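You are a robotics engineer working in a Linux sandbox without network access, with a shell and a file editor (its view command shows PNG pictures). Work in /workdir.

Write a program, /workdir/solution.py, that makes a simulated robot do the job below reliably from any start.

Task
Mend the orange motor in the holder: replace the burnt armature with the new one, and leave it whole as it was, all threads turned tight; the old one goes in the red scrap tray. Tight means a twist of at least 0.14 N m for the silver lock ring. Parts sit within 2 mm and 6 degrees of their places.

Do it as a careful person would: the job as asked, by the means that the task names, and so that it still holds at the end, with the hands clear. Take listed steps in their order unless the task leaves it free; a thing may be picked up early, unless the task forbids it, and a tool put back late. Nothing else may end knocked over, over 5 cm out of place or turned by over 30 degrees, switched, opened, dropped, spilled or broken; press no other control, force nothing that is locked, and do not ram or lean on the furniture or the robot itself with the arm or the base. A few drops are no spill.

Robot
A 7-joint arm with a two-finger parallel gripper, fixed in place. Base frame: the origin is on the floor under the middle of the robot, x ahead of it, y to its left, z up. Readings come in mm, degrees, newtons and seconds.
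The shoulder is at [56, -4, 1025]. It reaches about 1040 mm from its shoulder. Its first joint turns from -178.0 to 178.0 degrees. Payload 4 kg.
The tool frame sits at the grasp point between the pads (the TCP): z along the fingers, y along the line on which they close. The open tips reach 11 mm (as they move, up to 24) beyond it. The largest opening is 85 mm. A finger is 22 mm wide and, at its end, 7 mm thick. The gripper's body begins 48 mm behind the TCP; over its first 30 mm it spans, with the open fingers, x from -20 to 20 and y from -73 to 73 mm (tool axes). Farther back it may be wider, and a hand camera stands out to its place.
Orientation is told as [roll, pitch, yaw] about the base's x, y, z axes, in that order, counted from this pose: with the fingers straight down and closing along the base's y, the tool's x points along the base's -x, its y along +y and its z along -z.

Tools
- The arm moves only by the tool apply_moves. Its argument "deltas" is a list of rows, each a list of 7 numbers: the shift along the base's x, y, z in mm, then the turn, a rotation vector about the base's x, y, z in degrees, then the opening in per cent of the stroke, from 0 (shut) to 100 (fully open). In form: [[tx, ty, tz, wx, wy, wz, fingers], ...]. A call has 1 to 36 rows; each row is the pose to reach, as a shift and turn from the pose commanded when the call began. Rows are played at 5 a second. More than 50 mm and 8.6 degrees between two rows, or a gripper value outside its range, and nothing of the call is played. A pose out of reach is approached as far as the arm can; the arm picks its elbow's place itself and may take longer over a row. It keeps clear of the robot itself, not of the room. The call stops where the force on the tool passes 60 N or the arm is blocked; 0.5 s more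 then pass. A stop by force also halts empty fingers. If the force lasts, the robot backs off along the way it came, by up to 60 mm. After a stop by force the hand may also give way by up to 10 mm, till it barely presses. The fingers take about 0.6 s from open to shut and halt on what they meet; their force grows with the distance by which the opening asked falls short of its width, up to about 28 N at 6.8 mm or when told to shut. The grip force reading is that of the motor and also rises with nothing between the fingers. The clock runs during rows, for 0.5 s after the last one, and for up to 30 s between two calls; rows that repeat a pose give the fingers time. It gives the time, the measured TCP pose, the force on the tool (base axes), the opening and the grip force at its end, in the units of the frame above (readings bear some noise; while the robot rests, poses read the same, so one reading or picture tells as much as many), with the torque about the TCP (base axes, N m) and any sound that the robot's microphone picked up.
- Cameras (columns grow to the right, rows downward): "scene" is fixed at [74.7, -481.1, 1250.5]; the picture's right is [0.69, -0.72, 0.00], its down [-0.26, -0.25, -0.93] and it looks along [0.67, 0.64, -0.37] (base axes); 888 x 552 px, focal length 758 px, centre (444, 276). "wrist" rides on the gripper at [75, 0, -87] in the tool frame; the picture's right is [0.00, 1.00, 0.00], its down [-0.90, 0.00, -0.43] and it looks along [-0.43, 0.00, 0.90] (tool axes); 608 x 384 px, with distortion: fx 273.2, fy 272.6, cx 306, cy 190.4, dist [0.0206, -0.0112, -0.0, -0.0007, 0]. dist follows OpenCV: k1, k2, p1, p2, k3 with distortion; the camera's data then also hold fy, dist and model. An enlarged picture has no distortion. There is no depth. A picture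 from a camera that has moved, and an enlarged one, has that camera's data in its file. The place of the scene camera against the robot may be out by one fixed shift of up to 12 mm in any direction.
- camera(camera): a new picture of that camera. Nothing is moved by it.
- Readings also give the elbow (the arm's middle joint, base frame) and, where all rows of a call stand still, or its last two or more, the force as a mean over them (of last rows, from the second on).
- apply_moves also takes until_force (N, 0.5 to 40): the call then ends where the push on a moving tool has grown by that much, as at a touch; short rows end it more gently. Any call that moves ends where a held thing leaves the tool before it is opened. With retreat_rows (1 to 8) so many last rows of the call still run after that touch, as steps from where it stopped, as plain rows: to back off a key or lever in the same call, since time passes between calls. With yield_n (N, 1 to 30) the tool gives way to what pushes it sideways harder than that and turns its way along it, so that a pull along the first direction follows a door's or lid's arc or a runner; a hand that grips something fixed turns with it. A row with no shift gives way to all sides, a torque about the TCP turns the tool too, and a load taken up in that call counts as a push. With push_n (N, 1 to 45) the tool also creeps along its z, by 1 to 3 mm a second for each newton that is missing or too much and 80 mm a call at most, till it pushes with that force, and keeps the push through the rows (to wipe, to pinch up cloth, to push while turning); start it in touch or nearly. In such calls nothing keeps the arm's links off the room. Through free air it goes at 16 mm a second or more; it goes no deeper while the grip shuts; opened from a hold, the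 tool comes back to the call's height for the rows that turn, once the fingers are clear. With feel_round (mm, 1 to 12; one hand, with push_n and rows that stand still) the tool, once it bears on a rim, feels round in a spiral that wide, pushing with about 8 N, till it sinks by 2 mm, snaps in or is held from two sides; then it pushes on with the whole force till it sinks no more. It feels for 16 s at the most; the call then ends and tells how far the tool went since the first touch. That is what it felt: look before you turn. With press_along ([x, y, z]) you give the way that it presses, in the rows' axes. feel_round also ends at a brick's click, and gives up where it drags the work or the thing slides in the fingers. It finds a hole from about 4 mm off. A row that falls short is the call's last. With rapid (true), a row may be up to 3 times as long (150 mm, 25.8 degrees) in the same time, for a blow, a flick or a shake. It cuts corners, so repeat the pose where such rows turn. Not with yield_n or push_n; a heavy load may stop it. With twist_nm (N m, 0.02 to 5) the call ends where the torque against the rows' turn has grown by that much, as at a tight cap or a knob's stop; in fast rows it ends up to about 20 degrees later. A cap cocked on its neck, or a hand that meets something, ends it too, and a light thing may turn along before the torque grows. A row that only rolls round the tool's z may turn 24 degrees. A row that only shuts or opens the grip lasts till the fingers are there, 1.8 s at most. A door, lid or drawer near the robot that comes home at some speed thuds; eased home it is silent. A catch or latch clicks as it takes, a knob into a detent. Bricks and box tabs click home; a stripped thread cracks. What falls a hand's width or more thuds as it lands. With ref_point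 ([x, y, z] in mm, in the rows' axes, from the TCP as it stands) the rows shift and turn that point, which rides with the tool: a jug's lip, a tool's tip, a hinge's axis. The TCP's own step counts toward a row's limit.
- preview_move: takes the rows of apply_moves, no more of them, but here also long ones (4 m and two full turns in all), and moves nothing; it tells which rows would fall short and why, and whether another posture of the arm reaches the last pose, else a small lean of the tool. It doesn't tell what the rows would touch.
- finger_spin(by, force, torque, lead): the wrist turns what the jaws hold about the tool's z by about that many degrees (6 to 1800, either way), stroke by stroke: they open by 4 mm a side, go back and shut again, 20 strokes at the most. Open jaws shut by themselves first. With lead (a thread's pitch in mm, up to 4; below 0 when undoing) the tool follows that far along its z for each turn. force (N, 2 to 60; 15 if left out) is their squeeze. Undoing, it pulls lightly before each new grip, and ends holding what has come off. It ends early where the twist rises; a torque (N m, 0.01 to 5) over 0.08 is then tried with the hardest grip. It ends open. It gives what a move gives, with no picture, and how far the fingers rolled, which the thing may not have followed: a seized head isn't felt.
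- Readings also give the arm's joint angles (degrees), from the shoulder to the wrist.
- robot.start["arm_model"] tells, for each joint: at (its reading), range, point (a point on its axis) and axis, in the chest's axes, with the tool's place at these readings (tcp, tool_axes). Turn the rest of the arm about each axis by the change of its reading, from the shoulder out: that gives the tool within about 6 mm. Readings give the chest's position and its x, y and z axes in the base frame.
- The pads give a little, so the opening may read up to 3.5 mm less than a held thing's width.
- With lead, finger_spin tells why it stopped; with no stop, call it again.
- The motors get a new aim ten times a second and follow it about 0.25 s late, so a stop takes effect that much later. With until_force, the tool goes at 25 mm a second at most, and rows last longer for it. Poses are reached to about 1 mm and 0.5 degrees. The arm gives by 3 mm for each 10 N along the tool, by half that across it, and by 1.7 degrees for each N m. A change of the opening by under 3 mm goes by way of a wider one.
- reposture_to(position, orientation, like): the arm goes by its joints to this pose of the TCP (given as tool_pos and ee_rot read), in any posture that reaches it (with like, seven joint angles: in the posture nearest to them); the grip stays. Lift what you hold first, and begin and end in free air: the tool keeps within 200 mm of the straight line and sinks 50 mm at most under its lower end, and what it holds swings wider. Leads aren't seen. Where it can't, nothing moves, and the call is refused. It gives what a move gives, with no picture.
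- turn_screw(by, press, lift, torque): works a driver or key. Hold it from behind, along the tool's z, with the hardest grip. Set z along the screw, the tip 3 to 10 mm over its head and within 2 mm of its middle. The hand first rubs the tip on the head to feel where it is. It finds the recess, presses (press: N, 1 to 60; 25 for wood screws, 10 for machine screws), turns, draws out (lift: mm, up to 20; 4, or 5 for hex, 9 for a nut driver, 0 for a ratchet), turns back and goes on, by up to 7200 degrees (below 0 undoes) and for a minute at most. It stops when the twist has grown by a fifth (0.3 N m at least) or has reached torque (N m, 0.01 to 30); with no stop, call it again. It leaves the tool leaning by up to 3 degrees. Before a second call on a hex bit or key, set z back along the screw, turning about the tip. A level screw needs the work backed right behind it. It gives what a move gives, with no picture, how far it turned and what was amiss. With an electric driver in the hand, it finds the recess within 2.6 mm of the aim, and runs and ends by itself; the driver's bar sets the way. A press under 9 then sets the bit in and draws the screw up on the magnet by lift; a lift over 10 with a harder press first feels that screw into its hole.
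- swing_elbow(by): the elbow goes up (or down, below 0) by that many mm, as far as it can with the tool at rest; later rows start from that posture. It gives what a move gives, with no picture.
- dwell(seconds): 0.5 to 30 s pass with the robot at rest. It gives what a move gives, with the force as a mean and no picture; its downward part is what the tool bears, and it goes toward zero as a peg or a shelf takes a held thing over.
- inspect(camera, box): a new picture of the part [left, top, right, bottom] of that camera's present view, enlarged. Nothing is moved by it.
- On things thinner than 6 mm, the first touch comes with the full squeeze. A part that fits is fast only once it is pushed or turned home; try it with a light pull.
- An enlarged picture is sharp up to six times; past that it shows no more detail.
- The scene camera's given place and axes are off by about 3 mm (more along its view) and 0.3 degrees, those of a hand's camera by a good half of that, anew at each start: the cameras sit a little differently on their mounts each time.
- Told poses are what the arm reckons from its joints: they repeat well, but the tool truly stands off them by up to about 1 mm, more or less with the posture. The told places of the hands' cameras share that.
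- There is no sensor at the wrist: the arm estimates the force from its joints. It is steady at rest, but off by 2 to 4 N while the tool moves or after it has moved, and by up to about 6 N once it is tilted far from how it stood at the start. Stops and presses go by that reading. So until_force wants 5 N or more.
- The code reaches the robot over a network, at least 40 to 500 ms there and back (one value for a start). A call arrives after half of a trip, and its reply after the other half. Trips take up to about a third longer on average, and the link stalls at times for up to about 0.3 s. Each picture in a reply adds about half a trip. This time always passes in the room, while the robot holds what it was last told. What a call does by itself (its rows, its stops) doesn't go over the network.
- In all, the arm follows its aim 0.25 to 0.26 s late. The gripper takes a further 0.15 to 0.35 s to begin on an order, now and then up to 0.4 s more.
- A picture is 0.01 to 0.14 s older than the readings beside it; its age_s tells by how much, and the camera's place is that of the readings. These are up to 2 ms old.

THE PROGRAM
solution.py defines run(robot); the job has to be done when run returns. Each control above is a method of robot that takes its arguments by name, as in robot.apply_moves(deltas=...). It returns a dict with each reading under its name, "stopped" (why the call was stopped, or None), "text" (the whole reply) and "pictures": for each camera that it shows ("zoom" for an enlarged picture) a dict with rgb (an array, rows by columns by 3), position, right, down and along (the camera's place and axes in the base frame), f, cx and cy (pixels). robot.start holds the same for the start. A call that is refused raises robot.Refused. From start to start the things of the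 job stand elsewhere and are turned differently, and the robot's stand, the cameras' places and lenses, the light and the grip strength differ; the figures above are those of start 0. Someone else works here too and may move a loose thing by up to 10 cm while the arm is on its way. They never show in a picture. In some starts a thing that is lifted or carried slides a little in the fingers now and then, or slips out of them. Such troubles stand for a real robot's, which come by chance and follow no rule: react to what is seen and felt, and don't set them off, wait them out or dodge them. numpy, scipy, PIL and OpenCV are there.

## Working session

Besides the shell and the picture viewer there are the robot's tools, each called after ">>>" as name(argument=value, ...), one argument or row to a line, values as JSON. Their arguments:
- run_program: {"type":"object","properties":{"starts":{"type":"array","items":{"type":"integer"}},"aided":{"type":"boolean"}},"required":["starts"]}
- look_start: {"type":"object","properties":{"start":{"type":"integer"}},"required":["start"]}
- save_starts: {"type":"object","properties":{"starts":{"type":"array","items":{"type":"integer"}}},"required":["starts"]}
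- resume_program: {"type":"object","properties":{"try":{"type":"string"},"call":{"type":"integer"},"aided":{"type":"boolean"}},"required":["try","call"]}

Start 0 reads:
clock: 0.0
tool_pos: [499.0, -9.6, 1045.0]
ee_rot: [0.0, -0.1, 0.1]
contact_force: [0.0, 0.0, 0.0]
wrist_torque: [0.0, 0.0, 0.0]
width: 85.2
grip_force: 0.0
joint angles: [-42.0, 33.8, -70.3, 83.0, 31.8, 85.1, 152.4]
elbow: [224.0, -160.0, 1378.0]
chest position: [-0.1, -0.1, 1024.9]
chest axes: [[1.0, 0.0004, 0.0], [-0.0004, 1.0, 0.0], [0.0, 0.0, 1.0]]
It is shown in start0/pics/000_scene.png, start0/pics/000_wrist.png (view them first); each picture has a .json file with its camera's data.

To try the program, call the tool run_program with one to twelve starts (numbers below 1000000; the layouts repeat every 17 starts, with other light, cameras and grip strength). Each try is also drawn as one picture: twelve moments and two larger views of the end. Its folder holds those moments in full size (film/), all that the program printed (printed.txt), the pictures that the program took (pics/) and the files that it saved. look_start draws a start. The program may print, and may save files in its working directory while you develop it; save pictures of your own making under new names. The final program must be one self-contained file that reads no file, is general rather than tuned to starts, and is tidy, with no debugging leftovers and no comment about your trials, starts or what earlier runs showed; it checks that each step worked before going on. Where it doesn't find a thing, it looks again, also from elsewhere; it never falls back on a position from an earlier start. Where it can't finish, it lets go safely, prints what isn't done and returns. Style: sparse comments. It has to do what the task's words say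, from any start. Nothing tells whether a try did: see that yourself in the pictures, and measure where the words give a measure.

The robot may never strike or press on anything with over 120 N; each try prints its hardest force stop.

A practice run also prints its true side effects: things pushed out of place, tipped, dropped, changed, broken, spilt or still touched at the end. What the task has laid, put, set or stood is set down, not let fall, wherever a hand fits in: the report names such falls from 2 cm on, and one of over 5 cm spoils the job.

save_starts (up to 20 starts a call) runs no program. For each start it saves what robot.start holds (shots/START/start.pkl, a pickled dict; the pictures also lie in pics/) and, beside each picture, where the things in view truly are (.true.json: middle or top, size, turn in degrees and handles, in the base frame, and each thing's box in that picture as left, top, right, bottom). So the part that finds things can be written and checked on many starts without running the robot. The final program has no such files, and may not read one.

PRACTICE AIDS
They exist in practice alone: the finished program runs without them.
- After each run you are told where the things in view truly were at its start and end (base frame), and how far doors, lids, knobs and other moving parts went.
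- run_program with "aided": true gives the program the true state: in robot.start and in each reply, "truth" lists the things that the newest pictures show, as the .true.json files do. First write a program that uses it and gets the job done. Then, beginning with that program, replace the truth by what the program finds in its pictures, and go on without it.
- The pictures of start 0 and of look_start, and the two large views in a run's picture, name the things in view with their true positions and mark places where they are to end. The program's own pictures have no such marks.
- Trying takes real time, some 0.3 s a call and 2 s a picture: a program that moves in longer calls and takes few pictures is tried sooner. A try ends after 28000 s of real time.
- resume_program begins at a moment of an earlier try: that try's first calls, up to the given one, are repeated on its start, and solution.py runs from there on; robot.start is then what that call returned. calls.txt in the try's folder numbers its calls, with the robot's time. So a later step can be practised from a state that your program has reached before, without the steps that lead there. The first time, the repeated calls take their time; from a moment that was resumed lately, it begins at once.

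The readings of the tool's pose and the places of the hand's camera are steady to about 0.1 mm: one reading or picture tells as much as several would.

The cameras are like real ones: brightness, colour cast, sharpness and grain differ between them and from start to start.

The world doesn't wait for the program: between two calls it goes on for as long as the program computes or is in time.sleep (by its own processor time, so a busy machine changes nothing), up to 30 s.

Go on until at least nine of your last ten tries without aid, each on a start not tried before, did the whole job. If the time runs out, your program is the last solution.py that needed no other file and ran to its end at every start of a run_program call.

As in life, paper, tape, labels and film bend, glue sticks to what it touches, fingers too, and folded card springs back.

```bash
cd /workdir; ls -laR . | head -50; cat start0/pics/*.json; nproc; free -g; python3 -V; pip list 2>/dev/null | head -50
```

```text
.:
total 16
drwxr-xr-x  4 agent agent 4096 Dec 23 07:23 .
drwxr-xr-x 22 root  root  4096 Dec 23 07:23 ..
drwxr-xr-x  2 agent agent 4096 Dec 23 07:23 pics
drwxr-xr-x  3 agent agent 4096 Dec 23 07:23 start0

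./pics:
total 8
drwxr-xr-x 2 agent agent 4096 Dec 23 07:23 .
drwxr-xr-x 4 agent agent 4096 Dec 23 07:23 ..

./start0:
total 12
drwxr-xr-x 3 agent agent 4096 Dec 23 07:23 .
drwxr-xr-x 4 agent agent 4096 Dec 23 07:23 ..
drwxr-xr-x 2 agent agent 4096 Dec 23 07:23 pics

./start0/pics:
total 956
drwxr-xr-x 2 agent agent   4096 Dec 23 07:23 .
drwxr-xr-x 3 agent agent   4096 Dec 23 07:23 ..
-rw-r--r-- 1 agent agent    196 Jan  1  1970 000_scene.json
-rw-r--r-- 1 agent agent 653495 Jan  1  1970 000_scene.png
-rw-r--r-- 1 agent agent    265 Jan  1  1970 000_wrist.json
-rw-r--r-- 1 agent agent 306194 Jan  1  1970 000_wrist.png
{"position": [74.7, -481.1, 1250.5], "right": [0.6911, -0.7227, 0.0], "down": [-0.2641, -0.2525, -0.9309], "along": [0.6728, 0.6434, -0.3654], "f": 758.3, "cx": 444.0, "cy": 276.0, "age_s": 0.092}{"position": [423.1, -9.6, 1132.3], "right": [-0.0006, 1.0, 0.0], "down": [0.9026, 0.0005, 0.4304], "along": [0.4304, 0.0004, -0.9026], "f": 273.2, "cx": 306.0, "cy": 190.4, "fy": 272.6, "dist": [0.0206, -0.0112, -0.0, -0.0007, 0], "model": "radial", "age_s": 0.05}2
               total        used        free      shared  buff/cache   available
Mem:               3           0           3           0           0           3
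Swap:              0           0           0
Python 3.13.15
```

View /workdir/start0/pics/000_scene.png

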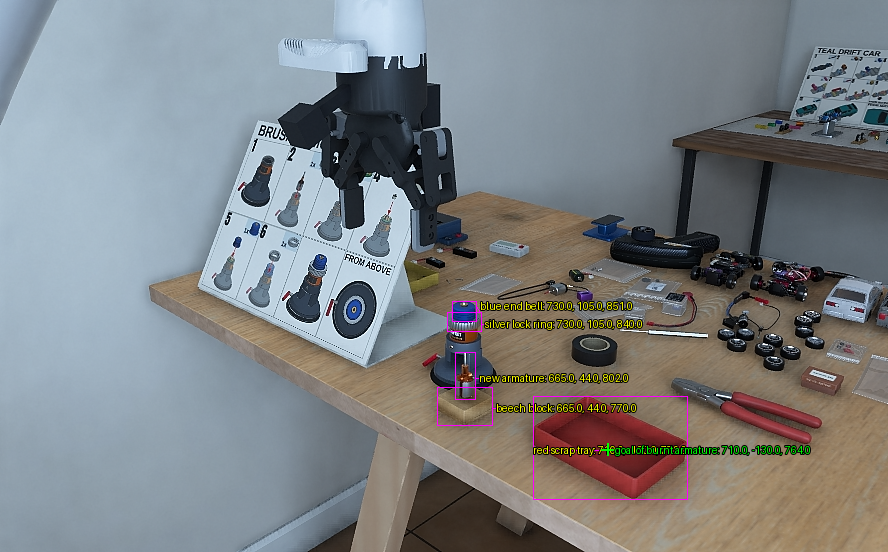

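View /workdir/start0/pics/000_wrist.png

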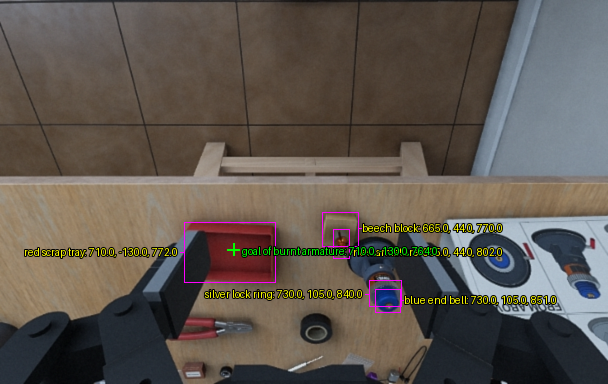

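>>> save_starts(
  starts=[0,1,2,3,4,5,6,7,8,9,10,11,12,13,14,15,16],
)

```text
shots/0: start.pkl, pics/000_scene.true.json, pics/000_wrist.true.json
shots/1: start.pkl, pics/000_scene.true.json, pics/000_wrist.true.json
shots/2: start.pkl, pics/000_scene.true.json, pics/000_wrist.true.json
shots/3: start.pkl, pics/000_scene.true.json, pics/000_wrist.true.json
shots/4: start.pkl, pics/000_scene.true.json, pics/000_wrist.true.json
shots/5: start.pkl, pics/000_scene.true.json, pics/000_wrist.true.json
shots/6: start.pkl, pics/000_scene.true.json, pics/000_wrist.true.json
shots/7: start.pkl, pics/000_scene.true.json, pics/000_wrist.true.json
shots/8: start.pkl, pics/000_scene.true.json, pics/000_wrist.true.json
shots/9: start.pkl, pics/000_scene.true.json, pics/000_wrist.true.json
shots/10: start.pkl, pics/000_scene.true.json, pics/000_wrist.true.json
shots/11: start.pkl, pics/000_scene.true.json, pics/000_wrist.true.json
shots/12: start.pkl, pics/000_scene.true.json, pics/000_wrist.true.json
shots/13: start.pkl, pics/000_scene.true.json, pics/000_wrist.true.json
shots/14: start.pkl, pics/000_scene.true.json, pics/000_wrist.true.json
shots/15: start.pkl, pics/000_scene.true.json, pics/000_wrist.true.json
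shots/16: start.pkl, pics/000_scene.true.json, pics/000_wrist.true.json
```

>>> look_start(
  start=1,
)

```text
clock: 0.0
tool_pos: [409.9, -208.3, 1122.1]
ee_rot: [0.0, 0.0, 0.0]
contact_force: [0.0, 0.0, 0.0]
wrist_torque: [0.0, 0.0, 0.0]
width: 85.1
grip_force: 0.0
joint angles: [-10.0, 13.1, 27.9, 78.7, -6.1, 89.7, -142.7]
elbow: [156.1, -23.0, 1434.1]
chest position: [-0.0, -0.1, 1024.7]
chest axes: [[1.0, 0.0004, 0.0], [-0.0004, 1.0, 0.0], [0.0, 0.0, 1.0]]
pictures: runs/002_start1/pics/000_scene.png, runs/002_start1/pics/000_wrist.png
```

```bash
cd /workdir; ls -R shots/0 runs; cat shots/0/pics/*.true.json; python3 -c "
import pickle
s=pickle.load(open('shots/0/start.pkl','rb'))
for k,v in s.items():
    if k=='pictures':
        for c,p in v.items(): print(c,{a:(b.shape if a=='rgb' else b) for a,b in p.items()})
    else: print(k,':',v)
"
```

```text
runs:
002_start1

runs/002_start1:
pics

runs/002_start1/pics:
000_scene.json
000_scene.png
000_wrist.json
000_wrist.png

shots/0:
pics
start.pkl

shots/0/pics:
000_scene.json
000_scene.png
000_scene.true.json
000_wrist.json
000_wrist.png
000_wrist.true.json
{"time_s": 0.0, "things": [{"name": "new armature", "centre": [665.0, 44.0, 802.0], "size": [23.0, 23.0, 73.0], "yaw": -102.0, "tilt": 0, "foot_top_z": [766.0, 839.0], "box": [455, 352, 475, 399]}, {"name": "blue end bell", "centre": [730.0, 105.0, 851.0], "size": [35.0, 35.0, 22.0], "yaw": -90.0, "tilt": 0, "foot_top_z": [840.0, 863.0], "box": [452, 301, 476, 321]}, {"name": "silver lock ring", "centre": [730.0, 105.0, 840.0], "size": [44.0, 44.0, 10.0], "yaw": -90.0, "tilt": 0, "foot_top_z": [835.0, 845.0], "box": [447, 312, 481, 331]}, {"name": "red scrap tray", "top": [710.0, -130.0, 764.0], "size": [125.0, 90.0], "yaw": -93.0}, {"name": "beech block",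 "centre": [665.0, 44.0, 770.0], "size": [48.0, 48.0, 20.0], "yaw": -94.0, "tilt": 0, "foot_top_z": [760.0, 780.0], "box": [437, 387, 492, 425]}, {"name": "red scrap tray", "centre": [710.0, -130.0, 772.0], "size": [135.0, 100.0, 24.0], "yaw": -93.0, "tilt": 0, "foot_top_z": [760.0, 784.0], "box": [533, 396, 687, 499]}]}{"time_s": 0.0, "things": [{"name": "new armature", "centre": [665.0, 44.0, 802.0], "size": [23.0, 23.0, 73.0], "yaw": -102.0, "tilt": 0, "foot_top_z": [766.0, 839.0], "box": [333, 229, 349, 258]}, {"name": "blue end bell", "centre": [730.0, 105.0, 851.0], "size": [35.0, 35.0, 22.0], "yaw": -90.0, "tilt": 0, "foot_top_z": [840.0, 863.0], "box": [375, 289, 400, 312]}, {"name": "silver lock ring", "centre": [730.0, 105.0, 840.0], "size": [44.0, 44.0, 10.0], "yaw": -90.0, "tilt": 0, "foot_top_z": [835.0, 845.0], "box": [369, 280, 401, 306]}, {"name": "red scrap tray", "top": [710.0, -130.0, 764.0], "size": [125.0, 90.0], "yaw": -93.0}, {"name": "beech block", "centre": [665.0, 44.0, 770.0], "size": [48.0, 48.0, 20.0], "yaw": -94.0, "tilt": 0, "foot_top_z": [760.0, 780.0], "box": [322, 212, 358, 246]}, {"name": "red scrap tray", "centre": [710.0, -130.0, 772.0], "size": [135.0, 100.0, 24.0], "yaw": -93.0, "tilt": 0, "foot_top_z": [760.0, 784.0], "box": [184, 222, 275, 282]}]}stopped : None
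text : clock: 0.0
tool_pos: [499.0, -9.6, 1045.0]
ee_rot: [0.0, -0.1, 0.1]
contact_force: [0.0, 0.0, 0.0]
wrist_torque: [0.0, 0.0, 0.0]
width: 85.2
grip_force: 0.0
joint angles: [-42.0, 33.8, -70.3, 83.0, 31.8, 85.1, 152.4]
elbow: [224.0, -160.0, 1378.0]
chest position: [-0.1, -0.1, 1024.9]
chest axes: [[1.0, 0.0004, 0.0], [-0.0004, 1.0, 0.0], [0.0, 0.0, 1.0]]
clock : 0.0
tool_pos : [499.0, -9.6, 1045.0]
ee_rot : [0.0, -0.1, 0.1]
contact_force : [0.0, 0.0, 0.0]
wrist_torque : [0.0, 0.0, 0.0]
width : 85.2
grip_force : 0.0
joint angles : [-42.0, 33.8, -70.3, 83.0, 31.8, 85.1, 152.4]
elbow : [224.0, -160.0, 1378.0]
chest position : [-0.1, -0.1, 1024.9]
chest axes : [[1.0, 0.0004, 0.0], [-0.0004, 1.0, 0.0], [0.0, 0.0, 1.0]]
scene {'position': array([  74.7, -481.1, 1250.5]), 'right': array([ 0.6911, -0.7227,  0.    ]), 'down': array([-0.2641, -0.2525, -0.9309]), 'along': array([ 0.6728,  0.6434, -0.3654]), 'f': 758.3, 'cx': 444.0, 'cy': 276.0, 'age_s': 0.092, 'rgb': (552, 888, 3)}
wrist {'position': array([ 423.1,   -9.6, 1132.3]), 'right': array([-6.e-04,  1.e+00,  0.e+00]), 'down': array([9.026e-01, 5.000e-04, 4.304e-01]), 'along': array([ 4.304e-01,  4.000e-04, -9.026e-01]), 'f': 273.2, 'cx': 306.0, 'cy': 190.4, 'fy': 272.6, 'dist': array([ 0.0206, -0.0112, -0.    , -0.0007,  0.    ]), 'model': 'radial', 'age_s': 0.05, 'rgb': (384, 608, 3)}
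arm_model : {'at': [-42.02, 33.79, -70.3, 82.95, 31.76, 85.14, 152.42], 'range': [[-175.0, 175.0], [-126.0, 126.0], [-175.0, 175.0], [2.0, 145.0], [-175.0, 175.0], [-117.0, 117.0], [-175.0, 175.0]], 'point': [[60.0, 0.0, -128.4], [56.4, -4.0, 0.0], [139.1, -87.1, 174.8], [223.7, -160.4, 353.0], [405.4, -59.1, 338.8], [498.9, -10.0, 329.9], [498.9, -9.9, 162.4]], 'axis': [[0.0, 0.0, 1.0], [0.6693, 0.743, 0.0], [-0.4132, 0.3723, -0.831], [-0.3556, 0.7742, 0.5237], [-0.8827, -0.4624, 0.0841], [-0.4641, 0.8858, -0.001], [-0.0009, 0.0007, 1.0]], 'slides': [False, False, False, False, False, False, False], 'tcp': [499.1, -10.0, 20.4], 'tool_axes': [[-1.0, -0.0012, -0.0009], [-0.0012, 1.0, -0.0007], [0.0009, -0.0007, -1.0]]}
```

View /workdir/runs/002_start1/pics/000_scene.png

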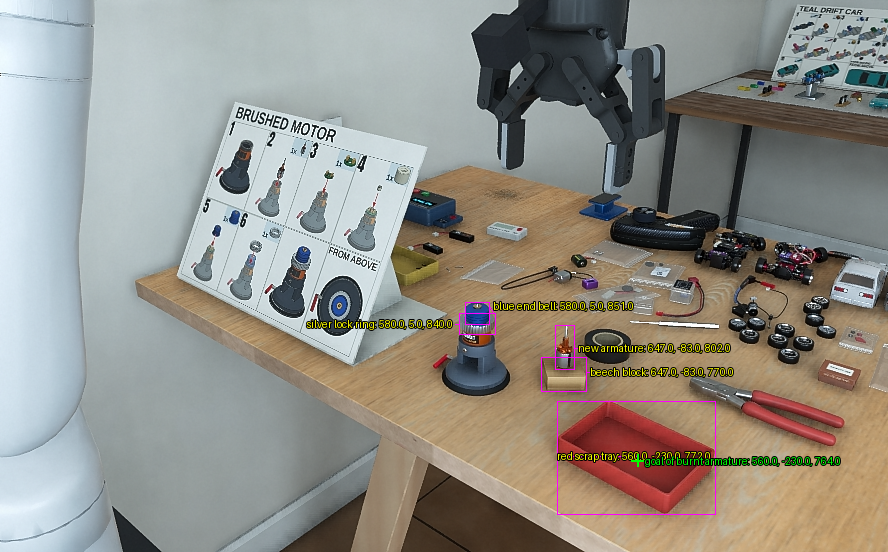

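```bash
cd /workdir; cat > survey.py <<'E'
import pickle,json,numpy as np
from PIL import Image
ims=[];ws=[]
for i in range(17):
    s=pickle.load(open(f'shots/{i}/start.pkl','rb'))
    t=json.load(open(f'shots/{i}/pics/000_scene.true.json'))['things']
    print(i,'tool',s['tool_pos'],s['ee_rot'],'cam',s['pictures']['scene']['position'],s['pictures']['scene']['f'],s['pictures']['wrist']['f'],s['pictures']['scene']['rgb'].shape,s['pictures']['wrist']['rgb'].shape, s['joint angles'])
    print('    ',[(x['name'],x.get('centre'),x['yaw']) for x in t if 'centre' in x])
    ims.append(s['pictures']['scene']['rgb']);ws.append(s['pictures']['wrist']['rgb'])
def sheet(ims,w,h,c,name):
    r=(len(ims)+c-1)//c
    S=Image.new('RGB',(w*c,h*r))
    for k,a in enumerate(ims): S.paste(Image.fromarray(a).resize((w,h),Image.LANCZOS),((k%c)*w,(k//c)*h))
    S.save(name)
sheet(ims[:9],666,414,3,'s_a.png');sheet(ims[9:],666,414,3,'s_b.png');sheet(ws,456,288,4,'s_w.png')
E
python3 survey.py
```

```text
0 tool [499.0, -9.6, 1045.0] [0.0, -0.1, 0.1] cam [  74.7 -481.1 1250.5] 758.3 273.2 (552, 888, 3) (384, 608, 3) [-42.0, 33.8, -70.3, 83.0, 31.8, 85.1, 152.4]
     [('new armature', [665.0, 44.0, 802.0], -102.0), ('blue end bell', [730.0, 105.0, 851.0], -90.0), ('silver lock ring', [730.0, 105.0, 840.0], -90.0), ('beech block', [665.0, 44.0, 770.0], -94.0), ('red scrap tray', [710.0, -130.0, 772.0], -93.0)]
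1 tool [409.9, -208.3, 1122.1] [0.0, 0.0, 0.0] cam [ -73.9 -511.8 1291.5] 758.3 273.2 (552, 888, 3) (384, 608, 3) [-10.0, 13.1, 27.9, 78.7, -6.1, 89.7, -142.7]
     [('new armature', [647.0, -83.0, 802.0], -56.0), ('blue end bell', [580.0, 5.0, 851.0], -90.0), ('silver lock ring', [580.0, 5.0, 840.0], -90.0), ('red scrap tray', [560.0, -230.0, 772.0], -93.0), ('beech block', [647.0, -83.0, 770.0], -48.0)]
2 tool [454.6, -103.7, 1072.1] [0.0, -0.1, 0.0] cam [ -82.2 -493.8 1117.4] 758.3 273.2 (552, 888, 3) (384, 608, 3) [11.6, 14.5, 35.0, 87.1, -8.3, 81.0, -156.1]
     [('new armature', [605.0, 8.0, 802.0], -119.0), ('blue end bell', [580.0, 105.0, 851.0], -90.0), ('silver lock ring', [580.0, 105.0, 840.0], -90.0), ('red scrap tray', [560.0, -130.0, 772.0], -93.0), ('beech block', [605.0, 8.0, 770.0], -111.0), ('insulating tape', [745.0, 10.0, 769.0], 90.0), ('pliers', [753.0, -198.0, 768.0], 94.0)]
3 tool [393.0, -333.9, 1046.6] [-0.1, 0.0, 0.1] cam [  17.5 -649.1 1161.7] 758.3 273.2 (552, 888, 3) (384, 608, 3) [-31.6, 23.0, 21.0, 78.4, -8.1, 80.0, -127.5]
     [('new armature', [554.0, -107.0, 802.0], -101.0), ('blue end bell', [630.0, 5.0, 851.0], -90.0), ('silver lock ring', [630.0, 5.0, 840.0], -90.0), ('red scrap tray', [610.0, -230.0, 772.0], -93.0), ('beech block', [554.0, -107.0, 770.0], -93.0)]
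4 tool [116.7, -357.6, 1107.5] [0.0, 0.0, 0.0] cam [  539.9 -1277.1  1178.4] 758.3 273.2 (552, 888, 3) (384, 608, 3) [-81.0, 6.7, 0.2, 88.0, 0.0, 85.3, -98.7]
     [('new armature', [594.0, -496.0, 802.0], -116.0), ('blue end bell', [520.0, -442.0, 851.0], -135.0), ('silver lock ring', [520.0, -442.0, 840.0], -135.0)]
5 tool [362.9, 98.8, 1147.6] [0.0, 0.0, 0.0] cam [ -81.3 -927.8 1192.8] 758.3 273.2 (552, 888, 3) (384, 608, 3) [117.9, -18.7, 76.4, 88.8, 18.2, 95.4, 139.5]
     [('new armature', [658.0, -47.0, 802.0], -81.0), ('blue end bell', [580.0, 55.0, 851.0], -90.0), ('silver lock ring', [580.0, 55.0, 840.0], -90.0)]
6 tool [320.1, -273.1, 1046.1] [0.0, 0.0, 0.0] cam [1211.9 -544.1 1189.3] 716.3 273.2 (552, 888, 3) (384, 608, 3) [-45.5, 10.1, 1.4, 95.3, -0.3, 74.5, -133.1]
     [('new armature', [631.0, -145.0, 802.0], -63.0), ('blue end bell', [630.0, -45.0, 851.0], -90.0), ('silver lock ring', [630.0, -45.0, 840.0], -90.0), ('red scrap tray', [610.0, -280.0, 772.0], -93.0), ('beech block', [631.0, -145.0, 770.0], -55.0)]
7 tool [421.8, -342.6, 1086.1] [-0.1, 0.0, 0.1] cam [  57.  -495.6 1368. ] 431.8 273.2 (552, 888, 3) (384, 608, 3) [-33.1, 26.1, 18.2, 66.0, -7.8, 89.0, -130.2]
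     [('new armature', [748.0, 34.0, 802.0], -115.0), ('blue end bell', [680.0, 105.0, 851.0], -90.0), ('silver lock ring', [680.0, 105.0, 840.0], -90.0)]
8 tool [425.8, 167.2, 1040.7] [0.0, 0.0, 0.0] cam [1206.  -572.2 1158.8] 734.9 273.2 (552, 888, 3) (384, 608, 3) [-7.3, 18.5, -43.0, 90.7, 12.9, 75.9, 142.6]
     [('new armature', [684.0, -71.0, 802.0], -70.0), ('blue end bell', [630.0, 5.0, 851.0], -90.0), ('silver lock ring', [630.0, 5.0, 840.0], -90.0), ('motor leaflet', [631.0, 336.0, 893.0], -91.0), ('beech block', [684.0, -71.0, 770.0], -62.0)]
9 tool [433.2, -155.6, 1119.1] [0.0, -0.1, -0.1] cam [ -428.5 -1758.5  1395.5] 758.3 273.2 (552, 888, 3) (384, 608, 3) [0.7, 12.8, 31.1, 79.9, -6.6, 89.0, -150.3]
     [('new armature', [711.0, -13.0, 802.0], -73.0), ('blue end bell', [630.0, 5.0, 851.0], -90.0), ('silver lock ring', [630.0, 5.0, 840.0], -90.0), ('red scrap tray', [610.0, -230.0, 772.0], -93.0)]
10 tool [115.8, -405.0, 1046.9] [0.0, 0.0, 0.0] cam [  264.1 -1564.7  1349.8] 758.3 273.2 (552, 888, 3) (384, 608, 3) [-82.2, 14.2, 0.2, 89.8, -0.1, 76.0, -97.6]
     [('new armature', [441.0, -504.0, 802.0], -109.0), ('blue end bell', [378.0, -442.0, 851.0], -135.0), ('silver lock ring', [378.0, -442.0, 840.0], -135.0), ('red scrap tray', [198.0, -594.0, 772.0], -138.0), ('beech block', [441.0, -504.0, 770.0], -101.0)]
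11 tool [459.4, 17.7, 1096.0] [0.0, 0.0, 0.1] cam [  27.9 -545.4 1259.8] 758.3 273.2 (552, 888, 3) (384, 608, 3) [-42.4, 24.0, -68.1, 82.2, 22.2, 88.5, 155.5]
     [('new armature', [731.0, -75.0, 802.0], -83.0), ('blue end bell', [680.0, 5.0, 851.0], -90.0), ('silver lock ring', [680.0, 5.0, 840.0], -90.0), ('beech block', [731.0, -75.0, 770.0], -75.0)]
12 tool [454.3, -50.0, 1060.3] [0.0, 0.0, 0.0] cam [-173.3 -923.2 1241.2] 758.3 273.2 (552, 888, 3) (384, 608, 3) [119.3, -43.5, 80.2, 91.4, 43.0, 95.7, 142.6]
     [('new armature', [571.0, -64.0, 802.0], -123.0), ('blue end bell', [630.0, 5.0, 851.0], -90.0), ('silver lock ring', [630.0, 5.0, 840.0], -90.0), ('beech block', [571.0, -64.0, 770.0], -115.0), ('red scrap tray', [610.0, -230.0, 772.0], -93.0), ('insulating tape', [795.0, -90.0, 769.0], 90.0)]
13 tool [459.0, 28.7, 1053.9] [0.0, 0.0, 0.0] cam [ 378.9 -823.5 1154.2] 758.3 273.2 (552, 888, 3) (384, 608, 3) [-42.2, 27.1, -70.6, 88.8, 25.7, 82.4, 150.1]
     [('new armature', [571.0, 348.0, 802.0], -76.0), ('blue end bell', [548.0, 484.0, 851.0], -45.0), ('silver lock ring', [548.0, 484.0, 840.0], -45.0), ('beech block', [571.0, 348.0, 770.0], -68.0)]
14 tool [422.8, 180.8, 1088.9] [0.0, 0.0, 0.0] cam [1124.3 -577.  1292.1] 733.2 273.2 (552, 888, 3) (384, 608, 3) [-4.9, 17.3, -43.0, 82.9, 11.8, 84.4, 142.1]
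     [('new armature', [663.0, -37.0, 802.0], -69.0), ('blue end bell', [580.0, 5.0, 851.0], -90.0), ('silver lock ring', [580.0, 5.0, 840.0], -90.0), ('motor leaflet', [583.0, 374.0, 893.0], -93.0)]
15 tool [424.5, -175.8, 1106.3] [0.0, 0.1, 0.1] cam [  71.1 -478.4 1222.1] 758.3 273.2 (552, 888, 3) (384, 608, 3) [-1.0, 13.3, 32.8, 81.9, -7.1, 87.0, -146.4]
     [('new armature', [778.0, 32.0, 802.0], -87.0), ('blue end bell', [730.0, 105.0, 851.0], -90.0), ('silver lock ring', [730.0, 105.0, 840.0], -90.0), ('red scrap tray', [710.0, -130.0, 772.0], -93.0)]
16 tool [457.6, -291.3, 1067.0] [0.0, 0.0, 0.0] cam [ -36.2 -615.1 1125.2] 758.3 273.2 (552, 888, 3) (384, 608, 3) [-20.7, 26.1, 26.3, 70.7, -11.3, 85.6, -134.4]
     [('new armature', [564.0, -52.0, 802.0], -86.0), ('blue end bell', [630.0, 5.0, 851.0], -90.0), ('silver lock ring', [630.0, 5.0, 840.0], -90.0), ('red scrap tray', [610.0, -230.0, 772.0], -93.0), ('beech block', [564.0, -52.0, 770.0], -78.0)]
```

View /workdir/s_a.png

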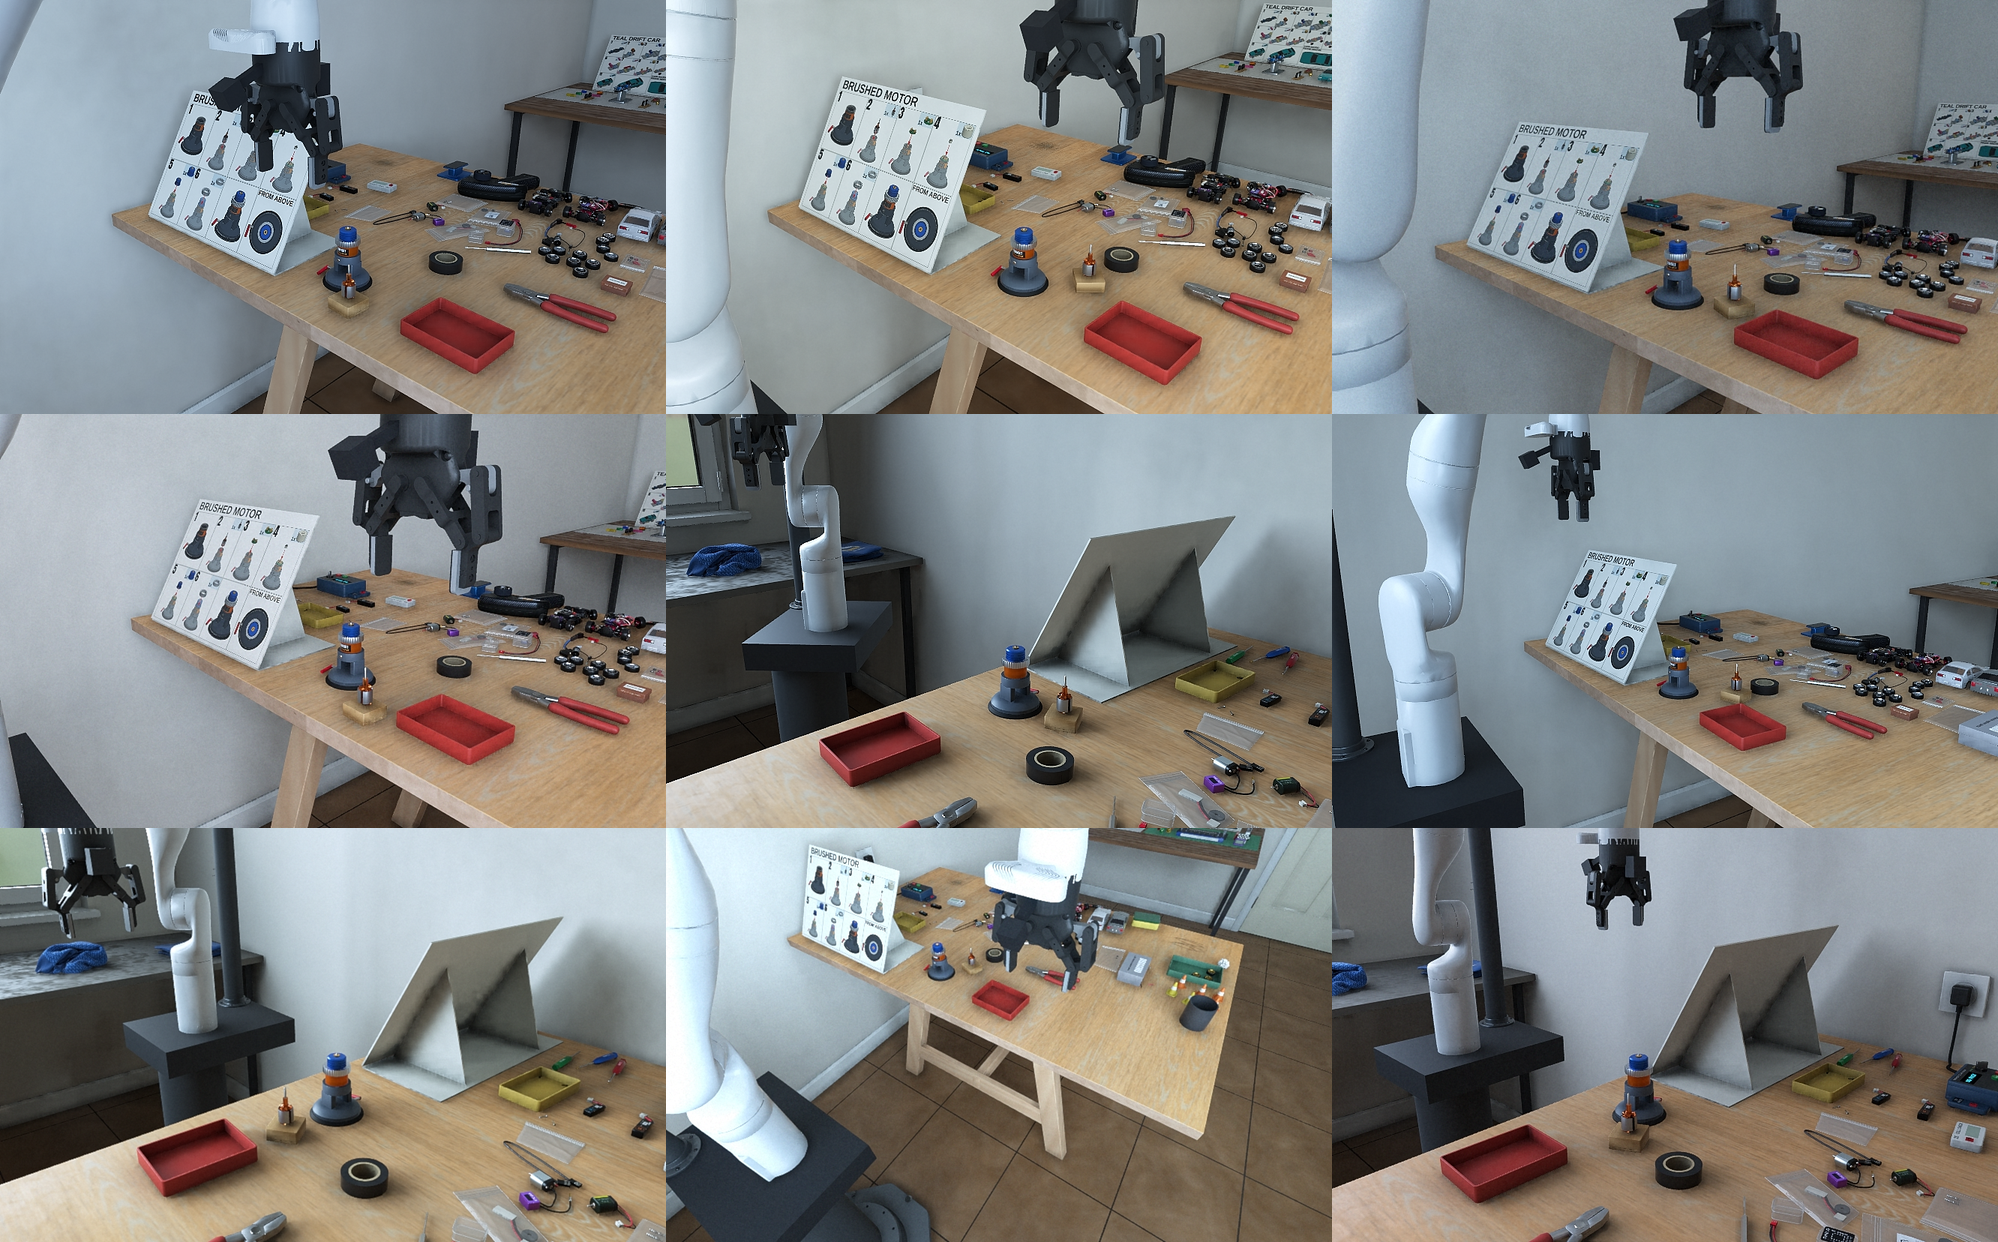

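View /workdir/s_b.png

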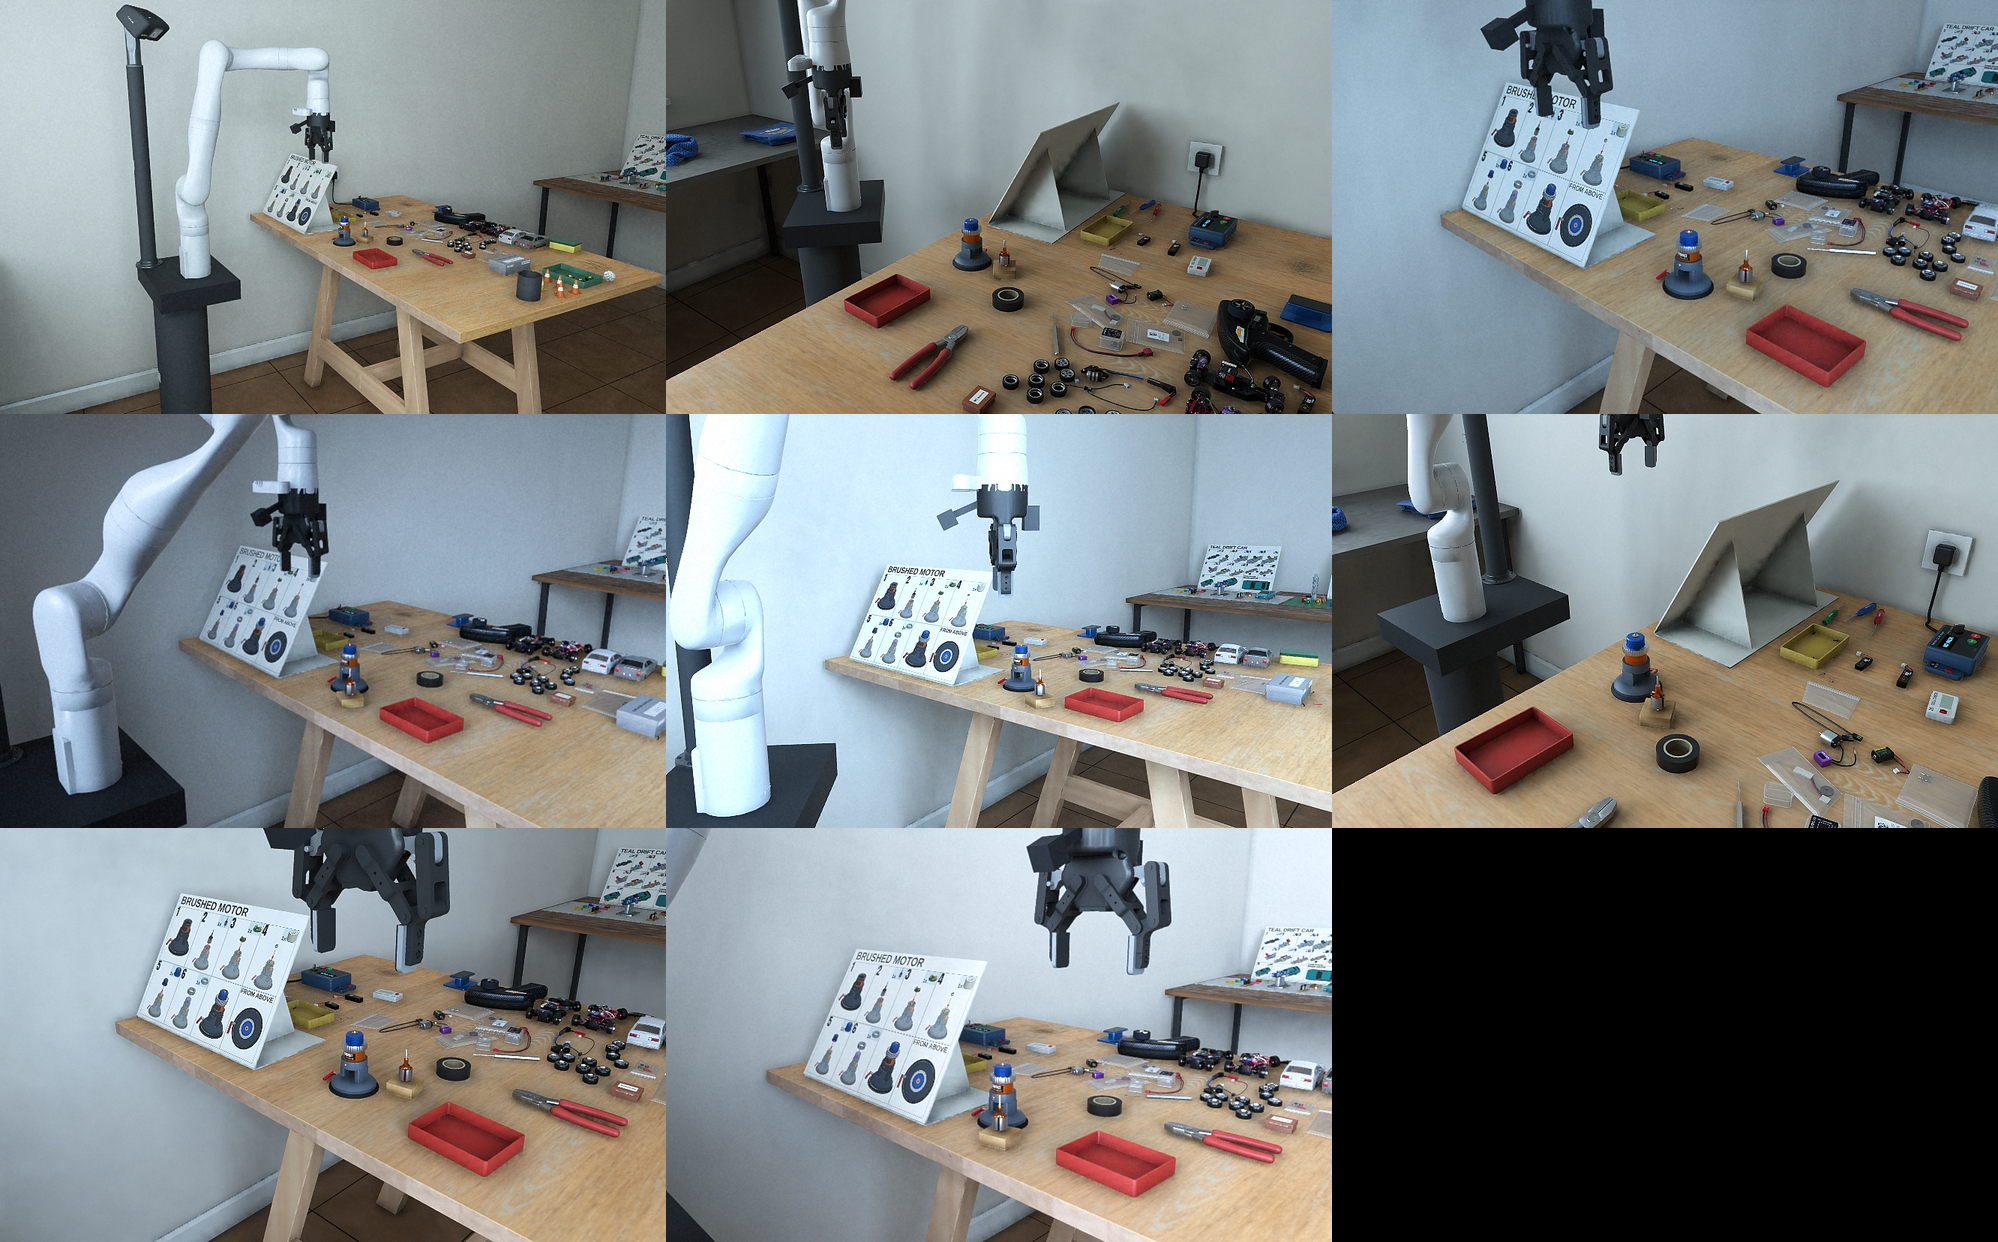

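```bash
cd /workdir; cat > solution.py <<'E'
def run(robot):
    for box in ([215,100,435,240],[180,190,400,350],[420,285,620,410]):
        r=robot.inspect(camera='scene',box=box)
        print(r['text']); print({k:(v.shape if k=='rgb' else v) for k,v in r['pictures']['zoom'].items()})
    r=robot.apply_moves(deltas=[[0,0,10,0,0,0,100]])
    print(r['text']); print(r.keys(), r['pictures'].keys())
    r=robot.preview_move(deltas=[[0,0,10,0,0,0,100]])
    print(r)
    print([a for a in dir(robot) if not a.startswith('_')])
E
```

```text
(no output)
```

>>> run_program(
  starts=[1],
  aided=true,
)

```text
start 1: the program ran to its end; ended at 2 s after 5 calls; force stops 0; side effects: none; picture: runs/003_start1/film.png
truly, at the start (base frame, mm): new armature middle [647.0, -83.0, 802.0], turned -56.0 degrees; blue end bell middle [580.0, 5.0, 851.0], turned -90.0 degrees; silver lock ring middle [580.0, 5.0, 840.0], turned -90.0 degrees; red scrap tray top [560.0, -230.0, 764.0], turned -93.0 degrees; red scrap tray middle [560.0, -230.0, 772.0], turned -93.0 degrees; beech block middle [647.0, -83.0, 770.0], turned -48.0 degrees
truly, at the end (base frame, mm): new armature middle [647.0, -83.0, 802.0], turned -56.0 degrees; blue end bell middle [580.0, 5.0, 851.0], turned -90.0 degrees; silver lock ring middle [580.0, 5.0, 840.0], turned -90.0 degrees; burnt armature middle [580.0, 5.0, 829.0], turned -90.0 degrees; red scrap tray top [560.0, -230.0, 764.0], turned -93.0 degrees; red scrap tray middle [560.0, -230.0, 772.0], turned -93.0 degrees
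an f, cx and cy of its own
{'position': array([ -73.9, -511.8, 1291.5]), 'right': array([ 0.6599, -0.7514,  0.    ]), 'down': array([-0.3172, -0.2786, -0.9065]), 'along': array([ 0.6811,  0.5982, -0.4222]), 'f': 2989.9, 'cx': 913.2, 'cy': 693.9, 'age_s': 0.115, 'rgb': (552, 888, 3)}
3.45 times; it has an f, cx and cy of its own
{'position': array([ -73.9, -511.8, 1291.5]), 'right': array([ 0.6599, -0.7514,  0.    ]), 'down': array([-0.3172, -0.2786, -0.9065]), 'along': array([ 0.6811,  0.5982, -0.4222]), 'f': 2616.1, 'cx': 975.3, 'cy': 296.7, 'age_s': 0.071, 'rgb': (552, 888, 3)}
4.42 times; it has an f, cx and cy of its own
{'position': array([ -73.9, -511.8, 1291.5]), 'right': array([ 0.6599, -0.7514,  0.    ]), 'down': array([-0.3172, -0.2786, -0.9065]), 'along': array([ 0.6811,  0.5982, -0.4222]), 'f': 3348.7, 'cx': 108.4, 'cy': -39.7, 'age_s': 0.068, 'rgb': (552, 888, 3)}
clock: 1.7
tool_pos: [409.4, -208.3, 1132.4]
ee_rot: [0.0, 0.0, 0.0]
contact_force: [-0.2, 0.1, -0.6]
wrist_torque: [-0.09, -0.04, -0.31]
width: 85.1
grip_force: 0.1
joint angles: [-10.1, 13.0, 27.9, 76.9, -6.1, 91.5, -142.7]
elbow: [154.9, -23.0, 1433.9]
joints allow a turn about the tool's z of: [30.0, -330.0]
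chest position: [-0.0, -0.1, 1024.7]
chest axes: [[1.0, 0.0, 0.0], [0.0, 1.0, 0.0], [0.0, 0.0, 1.0]]
dict_keys(['stopped', 'text', 'clock', 'tool_pos', 'ee_rot', 'contact_force', 'wrist_torque', 'width', 'grip_force', 'joint angles', 'elbow', "joints allow a turn about the tool's z of", 'chest position', 'chest axes', 'truth', 'pictures']) dict_keys([])
{'stopped': None, 'text': 'every row is in reach', 'every row is in reach': '', 'truth': [{'name': 'new armature', 'centre': [647.0, -83.0, 802.0], 'size': [23.0, 23.0, 73.0], 'yaw': -56.0, 'tilt': 0, 'foot_top_z': [766.0, 839.0]}, {'name': 'blue end bell', 'centre': [580.0, 5.0, 851.0], 'size': [35.0, 35.0, 22.0], 'yaw': -90.0, 'tilt': 0, 'foot_top_z': [840.0, 863.0]}, {'name': 'silver lock ring', 'centre': [580.0, 5.0, 840.0], 'size': [44.0, 44.0, 10.0], 'yaw': -90.0, 'tilt': 0, 'foot_top_z': [835.0, 845.0]}, {'name': 'burnt armature', 'centre': [580.0, 5.0, 829.0], 'size': [23.0, 23.0, 73.0], 'yaw': -90.0, 'tilt': 0, 'foot_top_z': [792.0, 865.0]}, {'name': 'red scrap tray', 'top': [560.0, -230.0, 764.0], 'size': [125.0, 90.0], 'yaw': -93.0}, {'name': 'red scrap tray', 'centre': [560.0, -230.0, 772.0], 'size': [135.0, 100.0, 24.0], 'yaw': -93.0, 'tilt': 0, 'foot_top_z': [760.0, 784.0]}], 'pictures': {}}
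['Refused', 'start']
```

```bash
cd /workdir; ls -R runs/003_start1; cat runs/003_start1/calls.txt; python3 -c "
from PIL import Image
import glob
f=sorted(glob.glob('runs/003_start1/pics/*zoom*.png'));print(f)
S=Image.new('RGB',(888*2,552*2))
for k,x in enumerate(f): S.paste(Image.open(x),((k%2)*888,(k//2)*552))
S.save('v.png')"
```

```text
runs/003_start1:
calls.txt
film
film.png
pics
printed.txt
solution.py

runs/003_start1/film:
00_0s.png
01_0s.png
02_0s.png
03_0s.png
04_0s.png
05_0s.png
06_2s.png
07_2s.png
08_2s.png
09_2s.png
10_2s.png
11_2s.png

runs/003_start1/pics:
000_scene.json
000_scene.png
000_wrist.json
000_wrist.png
001_zoom.json
001_zoom.png
002_zoom.json
002_zoom.png
003_zoom.json
003_zoom.png
1 0.1 s inspect
2 0.4 s inspect
3 0.8 s inspect
4 1.7 s apply_moves
5 1.9 s preview_move
['runs/003_start1/pics/001_zoom.png', 'runs/003_start1/pics/002_zoom.png', 'runs/003_start1/pics/003_zoom.png']
```

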